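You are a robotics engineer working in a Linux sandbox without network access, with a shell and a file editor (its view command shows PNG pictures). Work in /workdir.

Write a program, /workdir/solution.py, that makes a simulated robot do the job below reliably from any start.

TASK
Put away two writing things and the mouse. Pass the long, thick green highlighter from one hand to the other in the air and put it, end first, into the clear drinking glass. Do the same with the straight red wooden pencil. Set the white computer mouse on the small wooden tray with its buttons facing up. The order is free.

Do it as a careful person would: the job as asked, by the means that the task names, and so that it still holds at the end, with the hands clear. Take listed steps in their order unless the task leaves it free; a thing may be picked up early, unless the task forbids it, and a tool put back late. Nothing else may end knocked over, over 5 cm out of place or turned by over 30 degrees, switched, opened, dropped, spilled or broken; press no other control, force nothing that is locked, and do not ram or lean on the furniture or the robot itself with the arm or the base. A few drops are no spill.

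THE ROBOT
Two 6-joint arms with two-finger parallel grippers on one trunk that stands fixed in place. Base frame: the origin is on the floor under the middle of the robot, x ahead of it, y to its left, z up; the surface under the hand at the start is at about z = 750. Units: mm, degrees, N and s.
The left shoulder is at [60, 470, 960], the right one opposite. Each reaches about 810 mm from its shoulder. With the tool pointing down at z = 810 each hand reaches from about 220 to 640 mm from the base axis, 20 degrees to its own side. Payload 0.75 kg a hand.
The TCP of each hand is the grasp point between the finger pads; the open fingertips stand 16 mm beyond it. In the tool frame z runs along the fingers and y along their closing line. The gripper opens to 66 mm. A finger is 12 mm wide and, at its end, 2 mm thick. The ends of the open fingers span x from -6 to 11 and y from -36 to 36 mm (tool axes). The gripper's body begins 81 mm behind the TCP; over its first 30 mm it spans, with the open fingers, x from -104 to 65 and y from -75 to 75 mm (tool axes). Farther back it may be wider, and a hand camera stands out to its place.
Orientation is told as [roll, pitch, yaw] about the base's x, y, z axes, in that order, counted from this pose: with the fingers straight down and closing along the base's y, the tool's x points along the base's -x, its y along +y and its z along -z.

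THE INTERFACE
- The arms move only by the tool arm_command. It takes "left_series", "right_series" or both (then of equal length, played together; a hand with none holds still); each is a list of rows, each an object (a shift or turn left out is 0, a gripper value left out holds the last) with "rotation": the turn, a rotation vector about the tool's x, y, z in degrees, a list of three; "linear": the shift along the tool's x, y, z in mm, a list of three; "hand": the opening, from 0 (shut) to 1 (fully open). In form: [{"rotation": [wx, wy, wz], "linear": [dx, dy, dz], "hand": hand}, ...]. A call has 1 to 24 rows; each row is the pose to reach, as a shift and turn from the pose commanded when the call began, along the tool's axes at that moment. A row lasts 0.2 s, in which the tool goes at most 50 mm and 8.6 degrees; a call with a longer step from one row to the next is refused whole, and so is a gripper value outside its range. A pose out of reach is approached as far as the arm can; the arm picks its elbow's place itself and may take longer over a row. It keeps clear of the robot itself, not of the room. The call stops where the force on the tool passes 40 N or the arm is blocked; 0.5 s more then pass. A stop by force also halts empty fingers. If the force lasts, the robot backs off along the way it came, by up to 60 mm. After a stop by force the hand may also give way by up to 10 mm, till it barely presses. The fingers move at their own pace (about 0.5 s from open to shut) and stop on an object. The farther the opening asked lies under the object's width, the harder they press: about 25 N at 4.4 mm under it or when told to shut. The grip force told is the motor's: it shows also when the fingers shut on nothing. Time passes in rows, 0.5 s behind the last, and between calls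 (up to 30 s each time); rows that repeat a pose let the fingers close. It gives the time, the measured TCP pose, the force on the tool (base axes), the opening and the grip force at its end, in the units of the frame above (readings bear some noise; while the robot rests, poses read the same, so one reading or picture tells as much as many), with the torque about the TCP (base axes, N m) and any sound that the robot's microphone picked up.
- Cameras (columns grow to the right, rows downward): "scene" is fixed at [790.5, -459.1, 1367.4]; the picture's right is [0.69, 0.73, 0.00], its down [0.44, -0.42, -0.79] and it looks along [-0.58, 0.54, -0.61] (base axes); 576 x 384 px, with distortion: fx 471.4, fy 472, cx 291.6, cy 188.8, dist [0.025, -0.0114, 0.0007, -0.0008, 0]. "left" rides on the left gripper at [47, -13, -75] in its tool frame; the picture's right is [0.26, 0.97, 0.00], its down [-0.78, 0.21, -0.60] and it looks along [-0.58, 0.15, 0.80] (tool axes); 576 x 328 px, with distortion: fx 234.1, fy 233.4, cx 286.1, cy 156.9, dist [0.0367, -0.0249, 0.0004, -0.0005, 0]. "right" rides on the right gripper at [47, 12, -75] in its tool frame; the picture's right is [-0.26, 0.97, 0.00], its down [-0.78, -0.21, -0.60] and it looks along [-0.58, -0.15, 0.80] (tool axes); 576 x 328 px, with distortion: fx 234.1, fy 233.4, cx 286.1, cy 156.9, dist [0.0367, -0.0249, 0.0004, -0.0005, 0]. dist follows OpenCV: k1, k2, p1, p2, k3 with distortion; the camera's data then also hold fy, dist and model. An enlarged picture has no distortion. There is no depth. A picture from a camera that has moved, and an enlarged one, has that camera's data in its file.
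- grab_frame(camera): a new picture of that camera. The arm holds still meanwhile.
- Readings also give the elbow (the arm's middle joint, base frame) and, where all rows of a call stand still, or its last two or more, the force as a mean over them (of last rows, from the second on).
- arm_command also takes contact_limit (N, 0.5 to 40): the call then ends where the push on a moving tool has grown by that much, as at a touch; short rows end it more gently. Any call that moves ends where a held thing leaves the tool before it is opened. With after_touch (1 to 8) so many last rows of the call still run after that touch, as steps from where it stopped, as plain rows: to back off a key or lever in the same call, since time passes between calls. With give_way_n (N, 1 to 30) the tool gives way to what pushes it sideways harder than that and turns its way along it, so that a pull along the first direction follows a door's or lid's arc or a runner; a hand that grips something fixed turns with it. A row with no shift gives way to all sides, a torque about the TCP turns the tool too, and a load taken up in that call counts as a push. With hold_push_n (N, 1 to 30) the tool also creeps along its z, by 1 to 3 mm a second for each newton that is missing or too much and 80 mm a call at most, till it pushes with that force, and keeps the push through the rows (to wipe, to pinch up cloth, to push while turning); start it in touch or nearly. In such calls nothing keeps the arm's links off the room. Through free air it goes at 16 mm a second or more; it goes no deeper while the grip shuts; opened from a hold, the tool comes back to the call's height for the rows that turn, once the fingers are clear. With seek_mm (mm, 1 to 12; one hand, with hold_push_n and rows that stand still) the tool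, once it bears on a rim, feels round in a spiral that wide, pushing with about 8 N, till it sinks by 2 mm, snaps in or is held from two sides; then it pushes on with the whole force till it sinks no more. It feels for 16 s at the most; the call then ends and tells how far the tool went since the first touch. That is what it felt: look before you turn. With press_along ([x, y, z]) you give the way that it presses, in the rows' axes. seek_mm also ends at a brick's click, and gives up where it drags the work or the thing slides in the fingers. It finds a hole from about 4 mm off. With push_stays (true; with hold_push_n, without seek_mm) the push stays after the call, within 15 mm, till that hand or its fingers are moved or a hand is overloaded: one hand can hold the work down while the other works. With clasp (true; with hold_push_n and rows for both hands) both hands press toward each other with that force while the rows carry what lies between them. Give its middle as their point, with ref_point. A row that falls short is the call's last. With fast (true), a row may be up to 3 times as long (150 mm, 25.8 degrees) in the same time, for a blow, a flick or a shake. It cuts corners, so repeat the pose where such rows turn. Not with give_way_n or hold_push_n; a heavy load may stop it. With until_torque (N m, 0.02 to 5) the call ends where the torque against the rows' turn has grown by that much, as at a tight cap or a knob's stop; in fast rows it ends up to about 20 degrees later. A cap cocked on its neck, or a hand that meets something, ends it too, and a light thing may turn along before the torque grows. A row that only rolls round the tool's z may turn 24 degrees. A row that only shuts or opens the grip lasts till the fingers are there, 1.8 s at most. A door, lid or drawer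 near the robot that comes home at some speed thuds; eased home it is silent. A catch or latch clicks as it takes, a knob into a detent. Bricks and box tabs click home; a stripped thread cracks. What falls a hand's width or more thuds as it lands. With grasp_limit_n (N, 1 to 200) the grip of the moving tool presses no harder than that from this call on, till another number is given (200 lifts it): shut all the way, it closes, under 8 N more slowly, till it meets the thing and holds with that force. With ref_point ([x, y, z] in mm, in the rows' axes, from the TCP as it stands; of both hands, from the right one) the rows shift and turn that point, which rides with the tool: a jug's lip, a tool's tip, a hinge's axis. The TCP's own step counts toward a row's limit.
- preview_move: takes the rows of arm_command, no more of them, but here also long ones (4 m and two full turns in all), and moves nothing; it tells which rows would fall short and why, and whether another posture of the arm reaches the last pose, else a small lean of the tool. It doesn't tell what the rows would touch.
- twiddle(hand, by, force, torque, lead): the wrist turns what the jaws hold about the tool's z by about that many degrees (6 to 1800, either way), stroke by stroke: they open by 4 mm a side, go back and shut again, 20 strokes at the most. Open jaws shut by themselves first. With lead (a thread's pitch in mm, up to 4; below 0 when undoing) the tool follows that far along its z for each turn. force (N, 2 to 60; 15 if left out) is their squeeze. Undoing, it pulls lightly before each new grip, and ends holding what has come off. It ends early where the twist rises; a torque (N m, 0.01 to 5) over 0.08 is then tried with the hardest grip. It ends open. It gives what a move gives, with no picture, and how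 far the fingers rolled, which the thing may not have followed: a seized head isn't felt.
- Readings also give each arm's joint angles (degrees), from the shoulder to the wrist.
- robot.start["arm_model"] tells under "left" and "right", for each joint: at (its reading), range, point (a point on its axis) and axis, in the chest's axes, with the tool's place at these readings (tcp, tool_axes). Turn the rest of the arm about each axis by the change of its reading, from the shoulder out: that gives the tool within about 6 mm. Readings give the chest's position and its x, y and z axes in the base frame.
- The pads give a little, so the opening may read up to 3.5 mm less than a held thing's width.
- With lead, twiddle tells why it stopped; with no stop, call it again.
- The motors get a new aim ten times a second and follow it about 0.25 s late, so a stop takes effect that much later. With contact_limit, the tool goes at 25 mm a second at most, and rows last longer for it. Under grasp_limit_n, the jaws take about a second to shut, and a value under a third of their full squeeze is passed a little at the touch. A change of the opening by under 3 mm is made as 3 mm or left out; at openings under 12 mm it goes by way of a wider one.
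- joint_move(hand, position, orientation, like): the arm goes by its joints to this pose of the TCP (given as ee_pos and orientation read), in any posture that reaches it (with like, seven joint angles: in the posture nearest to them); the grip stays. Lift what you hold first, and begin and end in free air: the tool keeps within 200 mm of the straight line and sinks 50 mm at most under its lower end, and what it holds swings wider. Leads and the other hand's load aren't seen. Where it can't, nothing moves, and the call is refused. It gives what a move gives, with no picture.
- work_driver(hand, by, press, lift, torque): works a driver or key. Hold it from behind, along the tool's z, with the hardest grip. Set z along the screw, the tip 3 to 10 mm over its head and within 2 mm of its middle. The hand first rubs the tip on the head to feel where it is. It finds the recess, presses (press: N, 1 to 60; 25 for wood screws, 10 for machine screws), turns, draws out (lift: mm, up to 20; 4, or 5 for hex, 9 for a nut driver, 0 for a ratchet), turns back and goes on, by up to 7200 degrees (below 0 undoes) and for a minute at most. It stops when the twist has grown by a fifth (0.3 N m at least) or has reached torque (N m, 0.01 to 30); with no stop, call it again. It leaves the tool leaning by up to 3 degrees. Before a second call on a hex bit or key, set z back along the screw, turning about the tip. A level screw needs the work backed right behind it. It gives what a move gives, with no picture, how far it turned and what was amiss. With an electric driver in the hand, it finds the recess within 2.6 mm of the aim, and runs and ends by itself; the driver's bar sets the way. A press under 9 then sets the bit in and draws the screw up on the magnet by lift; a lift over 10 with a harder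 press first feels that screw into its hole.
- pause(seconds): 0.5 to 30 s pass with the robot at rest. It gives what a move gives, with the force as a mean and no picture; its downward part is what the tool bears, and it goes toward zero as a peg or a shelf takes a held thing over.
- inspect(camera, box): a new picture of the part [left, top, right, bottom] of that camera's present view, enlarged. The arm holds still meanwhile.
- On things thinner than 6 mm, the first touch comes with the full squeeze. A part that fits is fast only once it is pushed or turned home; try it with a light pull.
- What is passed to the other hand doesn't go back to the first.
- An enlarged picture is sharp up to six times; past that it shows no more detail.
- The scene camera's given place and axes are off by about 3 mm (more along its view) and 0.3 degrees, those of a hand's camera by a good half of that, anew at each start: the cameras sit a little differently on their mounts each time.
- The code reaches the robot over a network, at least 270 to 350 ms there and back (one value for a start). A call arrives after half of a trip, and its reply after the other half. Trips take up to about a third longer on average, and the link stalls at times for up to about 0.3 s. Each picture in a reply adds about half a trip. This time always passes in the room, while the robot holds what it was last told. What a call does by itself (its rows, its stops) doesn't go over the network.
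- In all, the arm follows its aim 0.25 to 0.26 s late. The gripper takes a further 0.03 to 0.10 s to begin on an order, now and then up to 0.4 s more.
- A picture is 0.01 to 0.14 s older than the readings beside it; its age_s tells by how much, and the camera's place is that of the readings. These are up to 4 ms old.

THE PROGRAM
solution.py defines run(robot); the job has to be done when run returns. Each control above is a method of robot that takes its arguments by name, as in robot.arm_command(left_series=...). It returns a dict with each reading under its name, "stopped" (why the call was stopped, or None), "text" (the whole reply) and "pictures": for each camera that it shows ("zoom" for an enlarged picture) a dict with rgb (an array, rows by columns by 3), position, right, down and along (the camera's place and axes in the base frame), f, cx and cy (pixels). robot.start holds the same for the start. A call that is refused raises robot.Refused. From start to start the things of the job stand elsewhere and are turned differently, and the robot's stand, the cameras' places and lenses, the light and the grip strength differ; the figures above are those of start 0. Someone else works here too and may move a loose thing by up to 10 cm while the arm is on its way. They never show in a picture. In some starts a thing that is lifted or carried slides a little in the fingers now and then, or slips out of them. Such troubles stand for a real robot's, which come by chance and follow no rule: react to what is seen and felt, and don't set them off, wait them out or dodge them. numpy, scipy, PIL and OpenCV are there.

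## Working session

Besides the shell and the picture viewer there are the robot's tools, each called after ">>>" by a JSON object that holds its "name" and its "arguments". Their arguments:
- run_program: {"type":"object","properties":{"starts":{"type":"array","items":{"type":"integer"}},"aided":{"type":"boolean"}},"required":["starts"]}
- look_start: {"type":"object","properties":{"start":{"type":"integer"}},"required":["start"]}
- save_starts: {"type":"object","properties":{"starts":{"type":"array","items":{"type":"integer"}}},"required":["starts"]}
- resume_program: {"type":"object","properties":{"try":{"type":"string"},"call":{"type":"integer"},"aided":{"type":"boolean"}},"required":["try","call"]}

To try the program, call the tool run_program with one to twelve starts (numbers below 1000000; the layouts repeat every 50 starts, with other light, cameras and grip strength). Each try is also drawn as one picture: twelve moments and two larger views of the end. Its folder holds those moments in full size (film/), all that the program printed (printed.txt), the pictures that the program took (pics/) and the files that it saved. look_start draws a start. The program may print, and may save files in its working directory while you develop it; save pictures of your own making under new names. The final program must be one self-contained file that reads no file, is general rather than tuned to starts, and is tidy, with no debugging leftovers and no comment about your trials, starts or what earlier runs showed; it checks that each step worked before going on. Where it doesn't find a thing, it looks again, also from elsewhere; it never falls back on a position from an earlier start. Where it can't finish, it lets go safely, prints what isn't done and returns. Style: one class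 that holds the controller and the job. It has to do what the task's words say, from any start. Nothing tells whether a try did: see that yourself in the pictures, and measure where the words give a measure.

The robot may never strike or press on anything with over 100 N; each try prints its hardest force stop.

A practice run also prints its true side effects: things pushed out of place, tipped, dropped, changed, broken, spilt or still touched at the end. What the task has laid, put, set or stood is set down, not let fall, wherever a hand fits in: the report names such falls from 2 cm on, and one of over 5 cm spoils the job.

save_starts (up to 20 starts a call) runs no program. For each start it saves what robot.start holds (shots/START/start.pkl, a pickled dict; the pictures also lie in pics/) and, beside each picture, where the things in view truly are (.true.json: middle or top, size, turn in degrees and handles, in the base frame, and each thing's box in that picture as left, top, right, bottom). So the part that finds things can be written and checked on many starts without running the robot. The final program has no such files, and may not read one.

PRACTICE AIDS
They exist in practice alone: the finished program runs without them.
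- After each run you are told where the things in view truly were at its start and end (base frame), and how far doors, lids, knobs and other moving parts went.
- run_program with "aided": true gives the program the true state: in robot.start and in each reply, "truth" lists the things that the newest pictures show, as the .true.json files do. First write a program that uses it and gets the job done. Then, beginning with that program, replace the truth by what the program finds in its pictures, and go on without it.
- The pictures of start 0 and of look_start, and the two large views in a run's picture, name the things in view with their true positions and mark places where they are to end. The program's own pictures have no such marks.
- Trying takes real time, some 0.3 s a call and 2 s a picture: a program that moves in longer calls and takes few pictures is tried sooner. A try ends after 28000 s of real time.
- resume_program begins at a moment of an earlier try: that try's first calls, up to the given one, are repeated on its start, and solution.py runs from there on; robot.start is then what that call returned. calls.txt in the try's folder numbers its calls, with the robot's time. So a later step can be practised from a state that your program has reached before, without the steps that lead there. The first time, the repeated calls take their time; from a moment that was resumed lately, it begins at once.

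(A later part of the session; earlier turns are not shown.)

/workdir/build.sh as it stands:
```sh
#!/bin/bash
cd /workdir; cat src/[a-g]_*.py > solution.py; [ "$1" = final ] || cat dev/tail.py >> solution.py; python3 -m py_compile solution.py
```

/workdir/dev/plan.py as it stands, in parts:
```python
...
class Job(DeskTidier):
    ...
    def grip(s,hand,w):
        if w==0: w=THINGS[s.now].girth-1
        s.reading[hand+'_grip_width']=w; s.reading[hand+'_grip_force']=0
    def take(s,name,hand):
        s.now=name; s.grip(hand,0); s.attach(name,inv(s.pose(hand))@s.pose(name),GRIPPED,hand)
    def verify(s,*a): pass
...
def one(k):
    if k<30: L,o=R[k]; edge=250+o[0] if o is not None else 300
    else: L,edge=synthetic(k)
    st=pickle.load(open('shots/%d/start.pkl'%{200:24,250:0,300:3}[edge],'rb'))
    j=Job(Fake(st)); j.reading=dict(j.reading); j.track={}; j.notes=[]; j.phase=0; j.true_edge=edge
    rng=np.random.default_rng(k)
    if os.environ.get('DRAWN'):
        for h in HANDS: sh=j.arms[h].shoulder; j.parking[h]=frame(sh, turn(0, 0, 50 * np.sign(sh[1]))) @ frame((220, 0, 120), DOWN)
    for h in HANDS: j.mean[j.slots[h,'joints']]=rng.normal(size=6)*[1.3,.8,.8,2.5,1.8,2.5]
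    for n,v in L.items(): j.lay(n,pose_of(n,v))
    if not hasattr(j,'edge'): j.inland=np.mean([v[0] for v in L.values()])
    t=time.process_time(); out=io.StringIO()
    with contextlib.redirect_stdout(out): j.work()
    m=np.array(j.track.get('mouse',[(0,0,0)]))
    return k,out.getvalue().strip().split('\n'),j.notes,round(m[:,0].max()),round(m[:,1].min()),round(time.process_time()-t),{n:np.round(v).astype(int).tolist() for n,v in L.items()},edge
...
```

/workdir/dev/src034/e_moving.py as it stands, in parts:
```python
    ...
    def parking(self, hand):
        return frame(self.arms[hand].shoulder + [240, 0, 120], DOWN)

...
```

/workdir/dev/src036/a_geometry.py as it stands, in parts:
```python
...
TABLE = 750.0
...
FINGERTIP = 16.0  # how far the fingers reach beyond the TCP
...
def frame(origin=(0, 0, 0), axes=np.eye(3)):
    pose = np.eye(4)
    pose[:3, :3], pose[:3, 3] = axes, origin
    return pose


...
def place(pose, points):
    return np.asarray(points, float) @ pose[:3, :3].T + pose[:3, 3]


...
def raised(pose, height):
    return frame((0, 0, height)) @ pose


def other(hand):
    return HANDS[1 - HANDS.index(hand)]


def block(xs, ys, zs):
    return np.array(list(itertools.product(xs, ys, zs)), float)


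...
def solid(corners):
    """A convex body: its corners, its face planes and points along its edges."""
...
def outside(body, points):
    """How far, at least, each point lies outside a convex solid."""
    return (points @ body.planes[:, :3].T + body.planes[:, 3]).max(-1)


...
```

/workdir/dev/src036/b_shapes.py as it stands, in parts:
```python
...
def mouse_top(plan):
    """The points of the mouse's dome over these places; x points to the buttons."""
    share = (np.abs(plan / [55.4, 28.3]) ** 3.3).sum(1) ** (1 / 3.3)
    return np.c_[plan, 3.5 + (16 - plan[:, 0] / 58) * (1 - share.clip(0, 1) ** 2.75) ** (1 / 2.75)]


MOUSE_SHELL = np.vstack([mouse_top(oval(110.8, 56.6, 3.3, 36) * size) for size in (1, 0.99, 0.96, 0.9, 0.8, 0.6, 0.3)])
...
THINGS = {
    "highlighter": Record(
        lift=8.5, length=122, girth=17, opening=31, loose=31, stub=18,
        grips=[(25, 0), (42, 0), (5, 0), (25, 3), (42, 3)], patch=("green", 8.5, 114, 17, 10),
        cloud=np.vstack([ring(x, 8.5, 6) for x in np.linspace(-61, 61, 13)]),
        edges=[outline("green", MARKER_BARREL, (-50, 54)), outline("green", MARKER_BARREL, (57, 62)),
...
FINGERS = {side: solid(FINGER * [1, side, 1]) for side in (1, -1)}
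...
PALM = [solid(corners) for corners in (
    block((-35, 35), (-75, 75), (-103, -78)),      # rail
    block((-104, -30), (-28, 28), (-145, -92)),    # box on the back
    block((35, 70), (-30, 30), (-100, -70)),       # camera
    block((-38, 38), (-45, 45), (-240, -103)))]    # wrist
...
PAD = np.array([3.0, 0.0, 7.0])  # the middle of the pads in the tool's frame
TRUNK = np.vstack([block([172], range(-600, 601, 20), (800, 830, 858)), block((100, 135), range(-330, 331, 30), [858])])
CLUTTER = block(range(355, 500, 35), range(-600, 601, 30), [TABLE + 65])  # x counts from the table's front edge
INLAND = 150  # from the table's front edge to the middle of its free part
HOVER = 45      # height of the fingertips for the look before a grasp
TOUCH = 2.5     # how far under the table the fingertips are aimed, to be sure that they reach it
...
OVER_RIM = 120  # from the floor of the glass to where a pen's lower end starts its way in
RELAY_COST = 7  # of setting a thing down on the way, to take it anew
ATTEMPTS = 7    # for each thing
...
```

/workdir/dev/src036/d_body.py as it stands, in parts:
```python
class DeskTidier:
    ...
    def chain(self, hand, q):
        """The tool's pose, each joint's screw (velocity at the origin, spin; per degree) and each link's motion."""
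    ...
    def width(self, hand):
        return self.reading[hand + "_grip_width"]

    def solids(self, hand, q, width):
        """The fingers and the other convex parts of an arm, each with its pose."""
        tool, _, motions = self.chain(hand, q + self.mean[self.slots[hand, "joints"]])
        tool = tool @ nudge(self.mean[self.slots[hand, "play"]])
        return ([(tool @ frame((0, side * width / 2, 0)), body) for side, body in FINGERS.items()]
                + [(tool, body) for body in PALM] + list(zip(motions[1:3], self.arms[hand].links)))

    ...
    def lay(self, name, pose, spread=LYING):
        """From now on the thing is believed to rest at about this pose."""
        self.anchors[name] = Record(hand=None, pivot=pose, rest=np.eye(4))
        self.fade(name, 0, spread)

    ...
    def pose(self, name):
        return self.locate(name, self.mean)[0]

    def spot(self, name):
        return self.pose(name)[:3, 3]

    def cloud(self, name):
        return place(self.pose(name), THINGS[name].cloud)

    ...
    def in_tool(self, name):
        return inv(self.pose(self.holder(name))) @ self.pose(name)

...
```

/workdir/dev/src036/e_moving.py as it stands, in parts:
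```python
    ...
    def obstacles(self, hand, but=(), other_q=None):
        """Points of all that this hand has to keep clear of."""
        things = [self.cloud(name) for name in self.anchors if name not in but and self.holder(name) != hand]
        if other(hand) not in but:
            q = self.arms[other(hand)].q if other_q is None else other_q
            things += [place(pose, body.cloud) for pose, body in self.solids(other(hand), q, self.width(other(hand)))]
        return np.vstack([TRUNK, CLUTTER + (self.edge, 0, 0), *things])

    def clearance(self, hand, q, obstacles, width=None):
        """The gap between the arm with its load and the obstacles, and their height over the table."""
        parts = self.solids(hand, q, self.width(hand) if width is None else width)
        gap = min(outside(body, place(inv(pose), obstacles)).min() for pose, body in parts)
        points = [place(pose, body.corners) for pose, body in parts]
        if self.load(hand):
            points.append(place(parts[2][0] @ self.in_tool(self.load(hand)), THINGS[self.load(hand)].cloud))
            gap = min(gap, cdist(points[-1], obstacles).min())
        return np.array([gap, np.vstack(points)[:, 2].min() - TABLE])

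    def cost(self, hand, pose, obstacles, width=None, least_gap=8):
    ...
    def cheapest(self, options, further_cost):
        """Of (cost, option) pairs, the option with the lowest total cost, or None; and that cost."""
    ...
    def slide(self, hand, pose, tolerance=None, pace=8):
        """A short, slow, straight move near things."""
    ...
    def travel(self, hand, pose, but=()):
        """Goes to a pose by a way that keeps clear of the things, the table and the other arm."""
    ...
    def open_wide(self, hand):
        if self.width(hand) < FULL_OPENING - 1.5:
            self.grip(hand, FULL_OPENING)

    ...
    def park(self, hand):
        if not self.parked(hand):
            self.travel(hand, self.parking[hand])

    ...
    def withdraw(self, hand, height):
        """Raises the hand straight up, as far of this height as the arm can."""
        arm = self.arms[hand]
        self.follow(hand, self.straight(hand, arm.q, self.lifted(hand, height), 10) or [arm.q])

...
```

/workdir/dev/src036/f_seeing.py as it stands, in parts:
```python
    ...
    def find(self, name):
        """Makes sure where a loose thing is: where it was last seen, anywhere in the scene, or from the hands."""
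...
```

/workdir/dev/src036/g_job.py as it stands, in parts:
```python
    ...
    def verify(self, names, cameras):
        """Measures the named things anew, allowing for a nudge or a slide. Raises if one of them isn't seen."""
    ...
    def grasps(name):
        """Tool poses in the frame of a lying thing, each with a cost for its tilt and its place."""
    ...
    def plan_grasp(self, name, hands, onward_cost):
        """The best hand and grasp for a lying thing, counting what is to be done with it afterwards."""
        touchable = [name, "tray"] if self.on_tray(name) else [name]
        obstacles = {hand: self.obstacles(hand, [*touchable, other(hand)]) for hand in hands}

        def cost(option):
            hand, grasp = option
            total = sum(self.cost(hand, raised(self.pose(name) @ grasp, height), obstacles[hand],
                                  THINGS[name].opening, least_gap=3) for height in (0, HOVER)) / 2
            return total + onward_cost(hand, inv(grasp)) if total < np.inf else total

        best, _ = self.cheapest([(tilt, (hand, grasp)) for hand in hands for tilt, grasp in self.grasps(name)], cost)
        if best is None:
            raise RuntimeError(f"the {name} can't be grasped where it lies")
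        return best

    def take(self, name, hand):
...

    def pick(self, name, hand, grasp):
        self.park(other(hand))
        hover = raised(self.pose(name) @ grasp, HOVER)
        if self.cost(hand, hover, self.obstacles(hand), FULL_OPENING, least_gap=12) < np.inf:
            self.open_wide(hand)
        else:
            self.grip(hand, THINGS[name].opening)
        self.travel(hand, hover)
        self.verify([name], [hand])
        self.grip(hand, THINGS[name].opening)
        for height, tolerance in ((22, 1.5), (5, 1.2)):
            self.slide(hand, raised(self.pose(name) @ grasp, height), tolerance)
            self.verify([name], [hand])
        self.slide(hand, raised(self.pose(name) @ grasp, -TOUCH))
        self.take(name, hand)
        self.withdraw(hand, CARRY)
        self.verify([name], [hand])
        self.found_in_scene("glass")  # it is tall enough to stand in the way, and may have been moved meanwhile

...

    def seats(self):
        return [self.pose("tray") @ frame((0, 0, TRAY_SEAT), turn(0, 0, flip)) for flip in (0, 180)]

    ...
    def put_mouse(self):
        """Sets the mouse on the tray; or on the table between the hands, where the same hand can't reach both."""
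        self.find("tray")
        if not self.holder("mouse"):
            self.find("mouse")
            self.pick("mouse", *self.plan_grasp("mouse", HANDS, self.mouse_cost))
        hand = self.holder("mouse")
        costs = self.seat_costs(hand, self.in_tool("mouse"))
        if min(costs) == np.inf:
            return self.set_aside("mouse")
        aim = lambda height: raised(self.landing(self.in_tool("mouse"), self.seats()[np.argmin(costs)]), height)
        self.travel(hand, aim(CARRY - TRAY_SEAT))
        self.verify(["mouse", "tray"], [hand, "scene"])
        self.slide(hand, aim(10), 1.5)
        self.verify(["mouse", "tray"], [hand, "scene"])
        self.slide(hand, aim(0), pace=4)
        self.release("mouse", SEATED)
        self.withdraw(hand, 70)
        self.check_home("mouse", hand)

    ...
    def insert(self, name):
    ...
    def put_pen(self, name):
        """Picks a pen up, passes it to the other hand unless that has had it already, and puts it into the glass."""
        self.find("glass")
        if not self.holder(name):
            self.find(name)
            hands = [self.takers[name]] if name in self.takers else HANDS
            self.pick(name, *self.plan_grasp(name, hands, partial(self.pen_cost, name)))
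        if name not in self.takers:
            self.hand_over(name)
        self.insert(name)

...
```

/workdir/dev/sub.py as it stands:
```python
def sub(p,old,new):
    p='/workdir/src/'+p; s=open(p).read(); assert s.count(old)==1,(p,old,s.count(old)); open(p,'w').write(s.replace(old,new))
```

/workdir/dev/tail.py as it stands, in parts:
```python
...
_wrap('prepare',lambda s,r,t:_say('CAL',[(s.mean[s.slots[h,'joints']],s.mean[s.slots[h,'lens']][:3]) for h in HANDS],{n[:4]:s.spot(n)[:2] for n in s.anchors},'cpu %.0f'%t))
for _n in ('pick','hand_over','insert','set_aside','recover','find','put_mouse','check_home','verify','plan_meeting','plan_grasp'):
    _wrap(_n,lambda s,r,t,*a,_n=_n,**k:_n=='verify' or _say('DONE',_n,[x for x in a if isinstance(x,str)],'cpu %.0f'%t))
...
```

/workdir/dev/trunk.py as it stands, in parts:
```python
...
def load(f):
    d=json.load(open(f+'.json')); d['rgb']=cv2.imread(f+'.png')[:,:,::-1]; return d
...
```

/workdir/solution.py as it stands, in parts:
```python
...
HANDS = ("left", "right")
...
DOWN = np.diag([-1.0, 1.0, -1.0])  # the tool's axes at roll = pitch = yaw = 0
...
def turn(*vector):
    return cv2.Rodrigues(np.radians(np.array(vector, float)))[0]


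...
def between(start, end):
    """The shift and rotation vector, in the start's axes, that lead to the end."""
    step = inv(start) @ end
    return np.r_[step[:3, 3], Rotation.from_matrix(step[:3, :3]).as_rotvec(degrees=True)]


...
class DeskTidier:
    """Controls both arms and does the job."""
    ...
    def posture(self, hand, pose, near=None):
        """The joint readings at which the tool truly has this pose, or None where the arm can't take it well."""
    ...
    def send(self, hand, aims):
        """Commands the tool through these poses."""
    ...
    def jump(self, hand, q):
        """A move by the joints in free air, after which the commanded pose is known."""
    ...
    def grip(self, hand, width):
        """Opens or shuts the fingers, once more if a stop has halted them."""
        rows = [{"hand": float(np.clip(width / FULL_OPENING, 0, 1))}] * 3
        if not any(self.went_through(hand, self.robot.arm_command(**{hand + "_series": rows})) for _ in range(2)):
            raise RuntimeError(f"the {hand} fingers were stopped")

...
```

```bash
cd /workdir && cat > dev/probe_fit2.py <<'E'
import glob,pickle,re,numpy as np
exec(''.join(open(f).read() for f in sorted(glob.glob('src/[a-g]_*.py'))))
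np.set_printoptions(suppress=True, precision=1, linewidth=220)
B,free=pickle.load(open('dev/probe_b.pkl','rb'))
def parts(P,w): return [(P@frame((0,s*w/2,0)),b) for s,b in FINGERS.items()]+[(P,b) for b in PALM]
res=[]
for X0 in (166,170,174,178):
  for Z1 in (780,790,800):
    for Z2 in (825,830,835,840,845,850):
        T=np.vstack([block([X0],range(-400,401,5),np.linspace(Z1,Z2,6)),block([X0-10,X0-20,X0-40],range(-400,401,5),[Z2])])
        g=np.array([[outside(b,place(inv(p),T)).min() for p,b in parts(P,w)] for h,w,P in B])
        m=g.min(1); res.append((m.std(),X0,Z1,Z2,m.mean(),m.min(),m.max()))
for r in sorted(res)[:12]: print(np.array(r))
_,X0,Z1,Z2,*_=min(res)
T=np.vstack([block([X0],range(-400,401,5),np.linspace(Z1,Z2,6)),block([X0-10,X0-20,X0-40],range(-400,401,5),[Z2])])
g=np.array([[outside(b,place(inv(p),T)).min() for p,b in parts(P,w)] for h,w,P in B])
for k in range(6): 
    s=g.argmin(1)==k
    if s.any(): print(k,s.sum(),np.percentile(g[s,k],[0,10,50,90,100]))
E
python3 dev/probe_fit2.py; ls start0/pics; python3 - <<'E'
import json
print(json.load(open('/workdir/shots/38/pics/000_scene.true.json')) if __import__('os').path.exists('/workdir/shots/38/pics/000_scene.true.json') else __import__('os').listdir('/workdir/shots/38/pics'))
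E
```

```text
[  2.9 170.  780.  825.    7.1  -7.9  13.7]
[  2.9 178.  780.  830.    0.2 -13.8   8.7]
[  2.9 174.  780.  830.    3.2 -12.5   8.7]
[  3.  178.  780.  835.   -0.6 -11.4   4.2]
[  3.  174.  780.  825.    4.1 -10.1  13.3]
[  3.  170.  790.  825.    7.3  -7.9  13.7]
[  3.  178.  790.  830.    0.4 -13.8   8.7]
[  3.1 166.  780.  825.   10.1  -4.7  15.5]
[  3.1 174.  790.  830.    3.3 -12.5   8.7]
[  3.1 174.  790.  825.    4.3 -10.1  13.3]
[  3.1 178.  790.  835.   -0.4 -11.4   4.3]
[  3.1 170.  780.  830.    6.1  -9.3  10.5]
0 71 [ 2.7  6.2  8.   9.6 11.7]
1 77 [ 1.8  4.3  7.4  8.9 10.8]
2 17 [-0.2  1.3  9.9 12.9 13.7]
3 5 [ 5.2  6.2  8.1 11.3 11.6]
4 12 [-7.9 -2.1  0.   5.5  9.3]
000_left.json
000_left.png
000_right.json
000_right.png
000_scene.json
000_scene.png
{'time_s': 0.0, 'things': [{'name': 'highlighter', 'centre': [362.0, 293.0, 758.0], 'size': [122.0, 17.0, 17.0], 'yaw': 96.0, 'tilt': 0, 'foot_top_z': [750.0, 767.0], 'box': [293, 299, 335, 348]}, {'name': 'drinking glass', 'centre': [412.0, -175.0, 796.0], 'size': [80.0, 78.0, 92.0], 'yaw': 17.0, 'tilt': 0, 'foot_top_z': [750.0, 842.0], 'box': [184, 161, 218, 203]}, {'name': 'pencil', 'centre': [309.0, 106.0, 754.0], 'size': [172.0, 8.0, 8.0], 'yaw': 106.0, 'tilt': 0, 'foot_top_z': [750.0, 758.0], 'box': [264, 229, 317, 272]}, {'name': 'computer mouse', 'centre': [226.0, 31.0, 761.0], 'size': [58.0, 112.0, 21.0], 'yaw': -7.0, 'tilt': 0, 'foot_top_z': [750.0, 771.0], 'box': [286, 197, 312, 229]}, {'name': 'wooden tray', 'centre': [287.0, -134.0, 756.0], 'size': [120.0, 80.0, 12.0], 'yaw': 2.0, 'tilt': 0, 'foot_top_z': [750.0, 762.0], 'box': [226, 166, 276, 203]}, {'name': 'menu mouse button', 'centre': [243.0, 62.0, 761.0], 'handles': [[242.0, 62.0, 768.0]], 'moves': 'slides', 'axis': [0.0, 0.0, -1.0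], 'now': -0.0, 'shut_open': [0.0, 1.0], 'box': [292, 215, 310, 232]}, {'name': 'main mouse button', 'centre': [217.0, 65.0, 761.0], 'handles': [[218.0, 65.0, 768.0]], 'moves': 'slides', 'axis': [0.0, 0.0, -1.0], 'now': -0.0, 'shut_open': [0.0, 1.0], 'box': [303, 212, 316, 230]}, {'name': 'recorder stop key', 'centre': [555.0, 276.0, 806.0], 'handles': [[555.0, 276.0, 809.0]], 'moves': 'slides', 'axis': [0.0, 0.0, -1.0], 'now': -0.0, 'shut_open': [0.0, 3.0], 'box': [217, 350, 236, 369]}, {'name': 'patch lead plug', 'centre': [481.0, 257.0, 755.0], 'size': [10.0, 10.0, 36.0], 'yaw': -11.0, 'tilt': 90, 'foot_top_z': [750.0, 760.0], 'box': [254, 331, 261, 348]}, {'name': 'recorder forward key', 'centre': [555.0, 303.0, 806.0], 'handles': [[555.0, 303.0, 809.0]], 'moves': 'slides', 'axis': [0.0, 0.0, -1.0], 'now': -0.0, 'shut_open': [0.0, 3.0], 'box': [224, 362, 243, 383]}, {'name': 'sponge', 'centre': [540.0, -250.0, 766.0], 'corners': [[577.0, -289.0, 753.0], [562.0, -201.0, 753.0], [503.0, -211.0, 753.0], [518.0, -299.0, 767.0]], 'top_z': 782.0, 'box': [131, 173, 170, 210]}, {'name': 'cassette', 'centre': [515.0, 150.0, 756.0], 'size': [100.0, 64.0, 12.0], 'yaw': -87.0, 'tilt': 0, 'foot_top_z': [750.0, 762.0], 'box': [198, 281, 245, 333]}, {'name': 'recorder rewind key', 'centre': [555.0, 330.0, 806.0], 'handles': [[555.0, 330.0, 809.0]], 'moves': 'slides', 'axis': [0.0, 0.0, -1.0], 'now': -0.0, 'shut_open': [0.0, 3.0], 'box': [230, 376, 248, 385]}, {'name': 'recorder play key', 'centre': [555.0, 357.0, 806.0], 'handles': [[555.0, 357.0, 809.0]], 'moves': 'slides', 'axis': [0.0, 0.0, -1.0], 'now': -0.0, 'shut_open': [0.0, 3.0]}]}
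```

```bash
cd /workdir && python3 -c "
import cv2,glob
f=sorted(glob.glob('shots/38/pics/*scene.png'))[0]
im=cv2.imread(f); cv2.imwrite('/tmp/s38.png',cv2.resize(im,None,fx=2.2,fy=2.2,interpolation=cv2.INTER_CUBIC))"
```

```text
(no output)
```

View /tmp/s38.png

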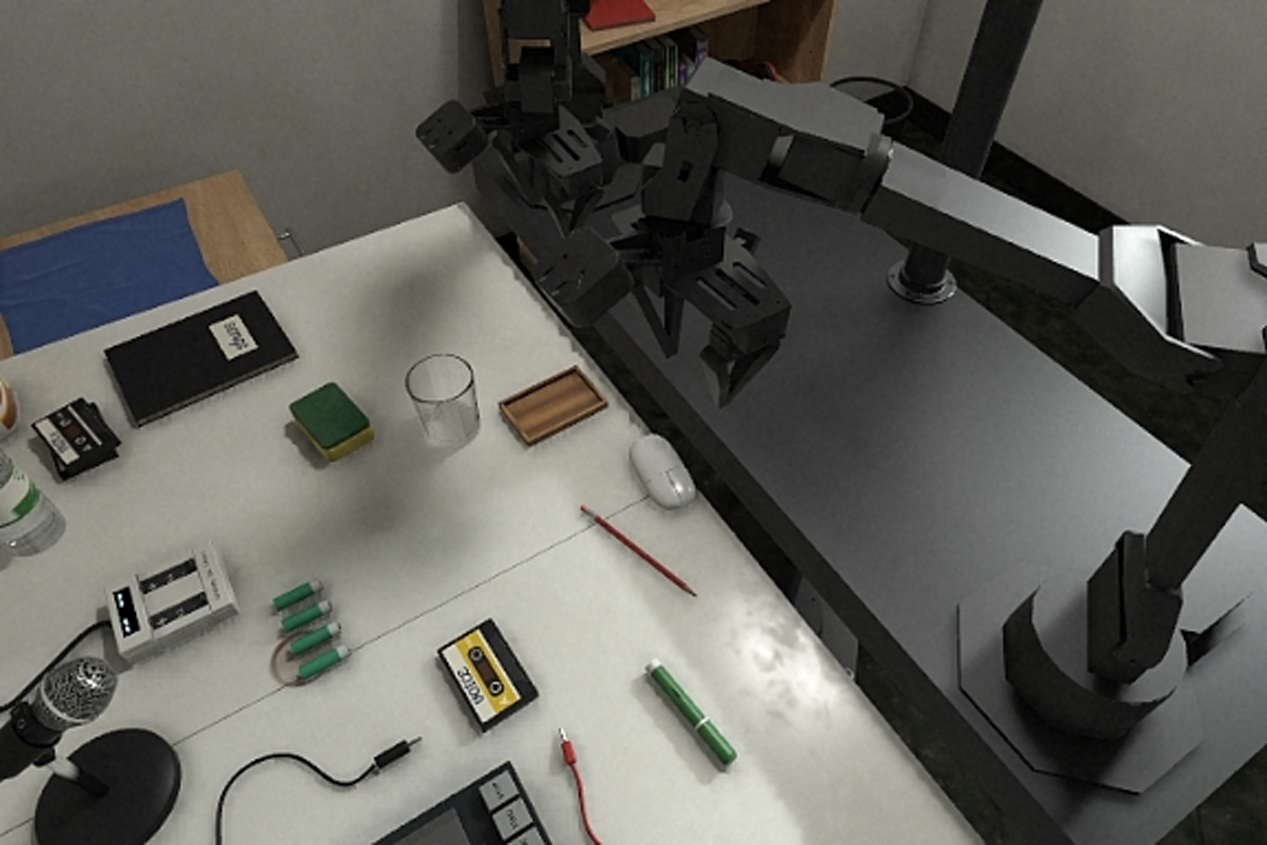

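```bash
cd /workdir && ./build.sh final && cat >> solution.py <<'E'

def run(robot):
    j=DeskTidier(robot)
    for h in HANDS: j.jump(h,j.posture(h,j.parking[h]))
    for hand,y in (('left',200),('right',-250)):
        arm=j.arms[hand]
        j.jump(hand,j.posture(hand,frame((300,y,900),turn(0,0,90)@DOWN)))
        j.grip(hand,66)
        j.send(hand,[frame((270,y,815),turn(0,0,90)@DOWN)])
        for x in (245,225,215,250,270):
            P=frame((x,y,815),turn(0,0,90)@DOWN); s=between(arm.command,P)
            r=robot.arm_command(**{hand+'_series':[{'linear':(s[:3]*k/3).tolist()} for k in (1,2,3,3)]}); arm.command=P
            print(x,r[hand+'_ee_pos'],r['stopped'],r[hand+'_ft_force'],'|',[l for l in r['text'].split('\n') if not l.startswith(('left_','right_','time','chest'))])
        j.jump(hand,j.posture(hand,j.parking[hand]))
E
```

```text
(no output)
```

>>> {"name": "run_program", "arguments": {"starts": [38]}}

```text
start 38: the program ran to its end; ended at 35 s after 20 calls; force stops 0; side effects: none; picture: runs/042_start38/film.png
truly, at the start (base frame, mm): highlighter middle [362.0, 293.0, 758.0], turned 96.0 degrees; drinking glass middle [412.0, -175.0, 796.0], turned 17.0 degrees; pencil middle [309.0, 106.0, 754.0], turned 106.0 degrees; computer mouse middle [226.0, 31.0, 761.0], turned -7.0 degrees; wooden tray middle [287.0, -134.0, 756.0], turned 2.0 degrees; menu mouse button middle [243.0, 62.0, 761.0], slid to -0.0 (shut 0.0, open 1.0); main mouse button middle [217.0, 65.0, 761.0], slid to -0.0 (shut 0.0, open 1.0); recorder stop key middle [555.0, 276.0, 806.0], slid to -0.0 (shut 0.0, open 3.0); patch lead plug middle [481.0, 257.0, 755.0], turned -11.0 degrees; recorder forward key middle [555.0, 303.0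, 806.0], slid to -0.0 (shut 0.0, open 3.0); sponge middle [540.0, -250.0, 766.0]; cassette middle [515.0, 150.0, 756.0], turned -87.0 degrees; recorder rewind key middle [555.0, 330.0, 806.0], slid to -0.0 (shut 0.0, open 3.0); recorder play key middle [555.0, 357.0, 806.0], slid to -0.0 (shut 0.0, open 3.0)
truly, at the end (base frame, mm): highlighter middle [362.0, 293.0, 758.0], turned 96.0 degrees; drinking glass middle [412.0, -175.0, 796.0], turned 17.0 degrees; pencil middle [309.0, 106.0, 754.0], turned 106.0 degrees; computer mouse middle [226.0, 31.0, 761.0], turned -7.0 degrees; wooden tray middle [287.0, -134.0, 756.0], turned 2.0 degrees; recorder record key middle [555.0, 384.0, 806.0], slid to -0.0 (shut 0.0, open 3.0); patch lead middle [493.0, 379.0, 753.0]; recorder play key middle [555.0, 357.0, 806.0], slid to -0.0 (shut 0.0, open 3.0); recorder rewind key middle [555.0, 330.0, 806.0], slid to -0.0 (shut 0.0, open 3.0); recorder forward key middle [555.0, 303.0, 806.0], slid to -0.0 (shut 0.0, open 3.0); recorder stop key middle [555.0, 276.0, 806.0], slid to -0.0 (shut 0.0, open 3.0); patch lead plug middle [481.0, 257.0, 755.0], turned -11.0 degrees; recorder lid middle [627.0, 330.0, 808.0], turned to -0.0 degrees (shut 0.0, open 95.0); sponge middle [540.0, -250.0, 766.0]
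truly, parts that move: menu mouse button slides from 0 (shut) to 1 (open) mm: -0 at the start, -0 to -0 on the way, -0 at the end; main mouse button slides from 0 (shut) to 1 (open) mm: -0 at the start, -0 to -0 on the way, -0 at the end; recorder stop key slides from 0 (shut) to 3 (open) mm: -0 at the start, -0 to -0 on the way, -0 at the end; recorder forward key slides from 0 (shut) to 3 (open) mm: -0 at the start, -0 to -0 on the way, -0 at the end; recorder rewind key slides from 0 (shut) to 3 (open) mm: -0 at the start, -0 to -0 on the way, -0 at the end; recorder play key slides from 0 (shut) to 3 (open) mm: -0 at the start, -0 to -0 on the way, -0 at the end; recorder record key slides from 0 (shut) to 3 (open) mm: -0 at the start, -0 to -0 on the way, -0 at the end; recorder lid turns from 0 (shut) to 95 (open) degrees: -0 at the start, -0 to -0 on the way, -0 at the end
245 [244.1, 203.8, 804.7] None [8.1, -10.7, -5.4] | ["left joints allow a turn about the tool's z of: [320.0, -30.0]"]
225 [226.2, 204.3, 805.6] None [6.1, -10.6, -5.2] | ["left joints allow a turn about the tool's z of: [0.0, 0.0]"]
215 [226.1, 204.3, 805.6] None [6.3, -8.8, -4.7] | ["left hand out of reach, approached as far as the arm can: row 1 (row 1: the arm would meet the robot's body; short by 3.0 mm and 0.0 degrees)", "left joints allow a turn about the tool's z of: [0.0, 0.0]"]
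250 [260.7, 203.7, 811.6] None [-8.1, 9.4, 0.8] | ["left joints allow a turn about the tool's z of: [310.0, -30.0]"]
270 [280.0, 202.5, 812.2] None [-8.9, 8.5, 1.4] | ["left joints allow a turn about the tool's z of: [310.0, -30.0]"]
245 [242.3, -253.7, 807.7] None [9.4, 10.3, -6.2] | ["right joints allow a turn about the tool's z of: [210.0, -130.0]"]
225 [226.8, -253.7, 807.8] None [9.1, 9.6, -6.9] | ["right hand out of reach, approached as far as the arm can: row 3 (row 3: the arm would meet the robot's body; short by 3.0 mm and 0.0 degrees)", "right joints allow a turn about the tool's z of: [0.0, 0.0]"]
215 [226.6, -253.8, 807.8] None [8.9, 9.3, -7.0] | ["right hand out of reach, approached as far as the arm can: row 1 (row 1: the arm would meet the robot's body; short by 3.0 mm and 0.0 degrees)", "right joints allow a turn about the tool's z of: [0.0, 0.0]"]
250 [258.9, -253.8, 811.8] None [-9.3, -8.3, 1.9] | ["right joints allow a turn about the tool's z of: [210.0, -130.0]"]
270 [279.6, -252.6, 811.4] None [-10.0, -7.6, 2.3] | ["right joints allow a turn about the tool's z of: [220.0, -130.0]"]
```

```bash
cd /workdir && python3 - <<'E'
import sys; sys.path.insert(0,'dev')
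from sub import sub
sub('b_shapes.py','''TRUNK = np.vstack([block([172], range(-600, 601, 20), (800, 830, 858)), block((100, 135), range(-330, 331, 30), [858])])
''','''STAND_FRONT, STAND_TOP = 178.0, 838.0  # of the robot's own stand, which carries the arms
STAND = solid(block((-STAND_FRONT, STAND_FRONT), (-600, 600), (0, STAND_TOP)))
STAND_EDGE = block([STAND_FRONT], range(-600, 601, 15), [STAND_TOP])
''')
sub('e_moving.py','''        return np.vstack([TRUNK, CLUTTER + (self.edge, 0, 0), *things])

    def clearance(self, hand, q, obstacles, width=None):
        """The gap between the arm with its load and the obstacles, and their height over the table."""
        parts = self.solids(hand, q, self.width(hand) if width is None else width)
        gap = min(outside(body, place(inv(pose), obstacles)).min() for pose, body in parts)
        points = [place(pose, body.corners) for pose, body in parts]
        if self.load(hand):
            points.append(place(parts[2][0] @ self.in_tool(self.load(hand)), THINGS[self.load(hand)].cloud))
            gap = min(gap, cdist(points[-1], obstacles).min())
        return np.array([gap, np.vstack(points)[:, 2].min() - TABLE])
''','''        return np.vstack([STAND_EDGE, CLUTTER + (self.edge, 0, 0), *things])

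    def clearance(self, hand, q, obstacles, width=None):
        """The gap between the arm with its load and the obstacles, and their height over the table.

        The robot keeps off its own stand by its readings, so the hand has to clear that also as it is read.
        """
        parts = self.solids(hand, q, self.width(hand) if width is None else width)
        tool, gripper = parts[len(FINGERS)][0], parts[:len(FINGERS) + len(PALM)]
        misreading = self.chain(hand, q)[0] @ inv(tool)
        as_read = [(misreading @ pose, body) for pose, body in gripper]
        points = np.vstack([place(pose, body.corners) for pose, body in parts])
        gaps = [outside(body, place(inv(pose), obstacles)).min() for pose, body in parts]
        gaps += [outside(body, place(inv(pose), STAND_EDGE)).min() for pose, body in as_read]
        gaps += [outside(STAND, place(pose, body.corners)).min() for pose, body in as_read]
        if self.load(hand):
            carried = place(tool @ self.in_tool(self.load(hand)), THINGS[self.load(hand)].cloud)
            points = np.vstack([points, carried])
            gaps.append(cdist(carried, obstacles).min())
        return np.array([min(*gaps, outside(STAND, points).min()), points[:, 2].min() - TABLE])
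''')
sub('g_job.py','''        """The best hand and grasp for a lying thing, counting what is to be done with it afterwards."""''',
'''        """The best hand and grasp for a lying thing, counting what is to be done with it afterwards; or None."""''')
sub('g_job.py','''        best, _ = self.cheapest([(tilt, (hand, grasp)) for hand in hands for tilt, grasp in self.grasps(name)], cost)
        if best is None:
            raise RuntimeError(f"the {name} can't be grasped where it lies")
        return best
''','''        return self.cheapest([(tilt, (hand, grasp)) for hand in hands for tilt, grasp in self.grasps(name)], cost)[0]
''')
sub('g_job.py','''    def pick(self, name, hand, grasp):
        self.park(other(hand))
''','''    def descend(self, name, hand, pose):
        """Brings a hand down, look by look, to just over this pose in the frame of a lying thing."""
        for height, tolerance in ((22, 1.5), (5, 1.2)):
            self.slide(hand, raised(self.pose(name) @ pose, height), tolerance)
            self.verify([name], [hand])

    def pick(self, name, hands, onward_cost):
        """Finds a loose thing and lifts it with one of these hands."""
        self.find(name)
        plan = self.plan_grasp(name, hands, onward_cost)
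        if plan is None and name == "mouse" and self.spot(name)[0] < STAND_FRONT + ELBOW_ROOM:
            self.push_mouse_inland()
            plan = self.plan_grasp(name, hands, onward_cost)
        if plan is None:
            raise RuntimeError(f"the {name} can't be grasped where it lies")
        hand, grasp = plan
        self.park(other(hand))
''')
sub('g_job.py','''        for height, tolerance in ((22, 1.5), (5, 1.2)):
            self.slide(hand, raised(self.pose(name) @ grasp, height), tolerance)
            self.verify([name], [hand])
        self.slide(hand, raised(self.pose(name) @ grasp, -TOUCH))
''','''        self.descend(name, hand, grasp)
        self.slide(hand, raised(self.pose(name) @ grasp, -TOUCH))
''')
sub('g_job.py','''            self.find("mouse")
            self.pick("mouse", *self.plan_grasp("mouse", HANDS, self.mouse_cost))
''','''            self.pick("mouse", HANDS, self.mouse_cost)
''')
sub('g_job.py','''            self.find(name)
            hands = [self.takers[name]] if name in self.takers else HANDS
            self.pick(name, *self.plan_grasp(name, hands, partial(self.pen_cost, name)))
''','''            self.pick(name, [self.takers[name]] if name in self.takers else HANDS, partial(self.pen_cost, name))
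''')
sub('g_job.py','''    def seats(self):
''','''    def plan_push(self):
        """A hand, the pose of its shut fingers beside the mouse, and a shift inland, in the mouse's frame; or None."""
        mouse = self.pose("mouse")
        inland = np.sign(mouse[0, 1])
        others = np.vstack([CLUTTER + (self.edge, 0, 0), *(self.cloud(each) for each in self.anchors if each != "mouse")])
        obstacles = {hand: self.obstacles(hand, ["mouse", other(hand)]) for hand in HANDS}
        options = []
        for hand, flip, lean, (aside, up), length in itertools.product(
                HANDS, (0, 180), (24, 32), PUSH_POINTS, (60, 48, 36, 24)):
            axes = turn(-inland * lean, 0, 0) @ turn(0, 0, flip) @ DOWN
            start = frame((-2, -inland * aside, up) - axes @ (PAD[0], 0, FINGERTIP), axes)
            swept = [place(mouse, MOUSE_SHELL[:37] + (0, inland * way, 0)) for way in range(12, length + 1, 12)]
            if cdist(np.vstack(swept), others).min() > 6:
                options.append((up / 4 + lean / 16 - length / 12, (hand, start, frame((0, inland * length, 0)))))

        def cost(option):
            hand, start, shift = option
            poses = raised(mouse @ start, HOVER), mouse @ start, mouse @ shift @ start
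            return sum(self.cost(hand, pose, obstacles[hand], 0, least_gap=2) for pose in poses) / 3

        return self.cheapest(options, cost)[0]

    def push_mouse_inland(self):
        """Slides the mouse by its side away from the robot's stand, next to which no finger has room to grasp it."""
        plan = self.plan_push()
        if plan is None:
            raise RuntimeError("the mouse can't be got away from the robot's stand")
        hand, start, shift = plan
        self.park(other(hand))
        self.grip(hand, 0)
        self.travel(hand, raised(self.pose("mouse") @ start, HOVER))
        self.verify(["mouse"], [hand])
        self.descend("mouse", hand, start)
        self.slide(hand, self.pose("mouse") @ start, 1.2)
        self.lay("mouse", self.pose("mouse") @ shift)
        self.slide(hand, self.pose("mouse") @ start, pace=4)
        self.withdraw(hand, 70)
        self.open_wide(hand)
        self.find("mouse")

    def seats(self):
''')
sub('b_shapes.py','''RELAY_COST = 7 ''','''ELBOW_ROOM = 110  # from the robot's stand to the middle of a mouse round which the fingers surely fit
PUSH_POINTS = [(39, 8), (33, 12), (28, 16)]  # how far beside the mouse's middle and how high the fingertips start a push
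RELAY_COST = 7 ''')
E
grep -n TRUNK src/*.py; ./build.sh
python3 - <<'E'
# geometry of the push: gap between the shut fingers and the mouse at the start
import glob,numpy as np
exec(''.join(open(f).read() for f in sorted(glob.glob('/workdir/src/[a-g]_*.py'))))
g=np.stack(np.meshgrid(np.linspace(-20,20,21),np.linspace(-28.3,0,120)),-1).reshape(-1,2)
D=mouse_top(g)
for lean in (24,32):
  for up in (6,8,10,12,14,16):
    out=[]
    for aside in np.arange(42,20,-.25):
        axes=turn(-lean,0,0)@DOWN; P=frame((-2,-aside,up)-axes@(PAD[0],0,FINGERTIP),axes)
        gap=min(outside(b,place(inv(P),D)).min() for b in FINGERS.values())
        if gap<0: 
            k=min(((outside(b,place(inv(P),D)).min(),outside(b,place(inv(P),D)).argmin()) for b in FINGERS.values()))[1]
            print(lean,up,'touch at aside',aside,D[k].round(1),'outboard',min(place(P,b.corners)[:,1].min() for b in FINGERS.values()).round(1)); break
E
```

```text
24 6 touch at aside 37.0 [-10.  -24.3  14.5] outboard -39.9
24 8 touch at aside 34.5 [-10.  -24.3  14.5] outboard -37.4
24 10 touch at aside 32.25 [-10.  -24.3  14.5] outboard -35.2
24 12 touch at aside 29.75 [ -8.  -24.3  14.4] outboard -32.7
24 14 touch at aside 27.5 [ -8.  -24.3  14.4] outboard -30.4
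24 16 touch at aside 25.0 [ -8.  -23.1  15.4] outboard -27.9
32 6 touch at aside 41.25 [-10.  -22.6  15.7] outboard -42.9
32 8 touch at aside 38.0 [-10.  -22.6  15.7] outboard -39.7
32 10 touch at aside 34.75 [-10.  -22.6  15.7] outboard -36.4
32 12 touch at aside 31.75 [-10.  -22.6  15.7] outboard -33.4
32 14 touch at aside 28.5 [ -8.  -22.6  15.7] outboard -30.2
32 16 touch at aside 25.25 [ -8.  -22.6  15.7] outboard -26.9
```

```bash
cd /workdir && python3 - <<'E'
s=open('/workdir/dev/plan.py').read()
s=s.replace("        if w==0: w=THINGS[s.now].girth-1\n","")
s=s.replace("s.now=name; s.grip(hand,0);","s.grip(hand,THINGS[name].girth-1);")
s=s.replace("*[1.3,.8,.8,2.5,1.8,2.5]","*np.array([1.3,.8,.8,2.5,1.8,2.5])*float(os.environ.get('OFF',1))")
open('/workdir/dev/plan.py','w').write(s)
E
time LAYOUT=38 OFF=1.3 python3 dev/plan.py 100 140 | cut -c1-330
```

```text
101  ['push'] mouse z 36 x 74 cpu 5  200.0
100  ['push'] mouse z 36 x 74 cpu 6  200.0
103  ['push'] mouse z 36 x 74 cpu 5  200.0
102  ['push'] mouse z 36 x 74 cpu 5  200.0
104  ['push'] mouse z 36 x 74 cpu 6  200.0
105  ['push'] mouse z 36 x 74 cpu 6  200.0
106  ['push'] mouse z 36 x 74 cpu 5  200.0
107  ['push'] mouse z 36 x 74 cpu 6  200.0
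108  ['push'] mouse z 36 x 74 cpu 5  200.0
109  ['push'] mouse z 36 x 74 cpu 5  200.0
110  ['push'] mouse z 36 x 74 cpu 5  200.0
111  ['push'] mouse z 36 x 74 cpu 6  200.0
112  ['push'] mouse z 36 x 74 cpu 5  200.0
113  ['push'] mouse z 36 x 74 cpu 5  200.0
114  ['push'] mouse z 36 x 74 cpu 5  200.0
115  ['push'] mouse z 36 x 74 cpu 5  200.0
116  ['push'] mouse z 36 x 74 cpu 5  200.0
117  ['push'] mouse z 36 x 74 cpu 5  200.0
118  ['push'] mouse z 36 x 74 cpu 5  200.0
119  ['push'] mouse z 36 x 74 cpu 5  200.0
120  ['push'] mouse z 36 x 74 cpu 5  200.0
121  ['push'] mouse z 36 x 74 cpu 5  200.0
122  ['push'] mouse z 36 x 74 cpu 5  200.0
123  ['push'] mouse z 36 x 74 cpu 5  200.0
124  ['push'] mouse z 36 x 74 cpu 5  200.0
126  ['push'] mouse z 36 x 74 cpu 5  200.0
127  ['push'] mouse z 36 x 74 cpu 5  200.0
128  ['push'] mouse z 36 x 74 cpu 5  200.0
125 ["the mouse can't be got away from the robot's stand", "the mouse can't be got away from the robot's stand", "the mouse can't be got away from the robot's stand", 'Not done: mouse'] ['push', 'push', 'push', 'push', 'push', 'push', 'push', 'push', 'push', 'push', 'push', 'push', 'push', 'push'] mouse z 0 x 0 cpu 21 {'highligh
129  ['push'] mouse z 36 x 74 cpu 5  200.0
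130  ['push'] mouse z 36 x 74 cpu 5  200.0
131  ['push'] mouse z 36 x 74 cpu 6  200.0
132  ['push'] mouse z 36 x 74 cpu 5  200.0
133  ['push'] mouse z 36 x 74 cpu 5  200.0
134  ['push'] mouse z 36 x 74 cpu 5  200.0
135  ['push'] mouse z 36 x 74 cpu 6  200.0
136  ['push'] mouse z 36 x 74 cpu 5  200.0
137  ['push'] mouse z 36 x 74 cpu 5  200.0
138  ['push'] mouse z 36 x 74 cpu 6  200.0
139  ['push'] mouse z 46 x 74 cpu 6  200.0
40 done 39 high 0 aside 40 cpu 5.625
real	1m59.276s
user	3m48.101s
sys	0m0.459s
```

```bash
cd /workdir && sed -i "s/for _n in ('pick','hand_over'/for _n in ('push_mouse_inland','pick','hand_over'/" dev/tail.py && ./build.sh && awk 'length>120' src/*.py
```

```text
PUSH_POINTS = [(39, 8), (33, 12), (28, 16)]  # how far beside the mouse's middle and how high the fingertips start a push
```

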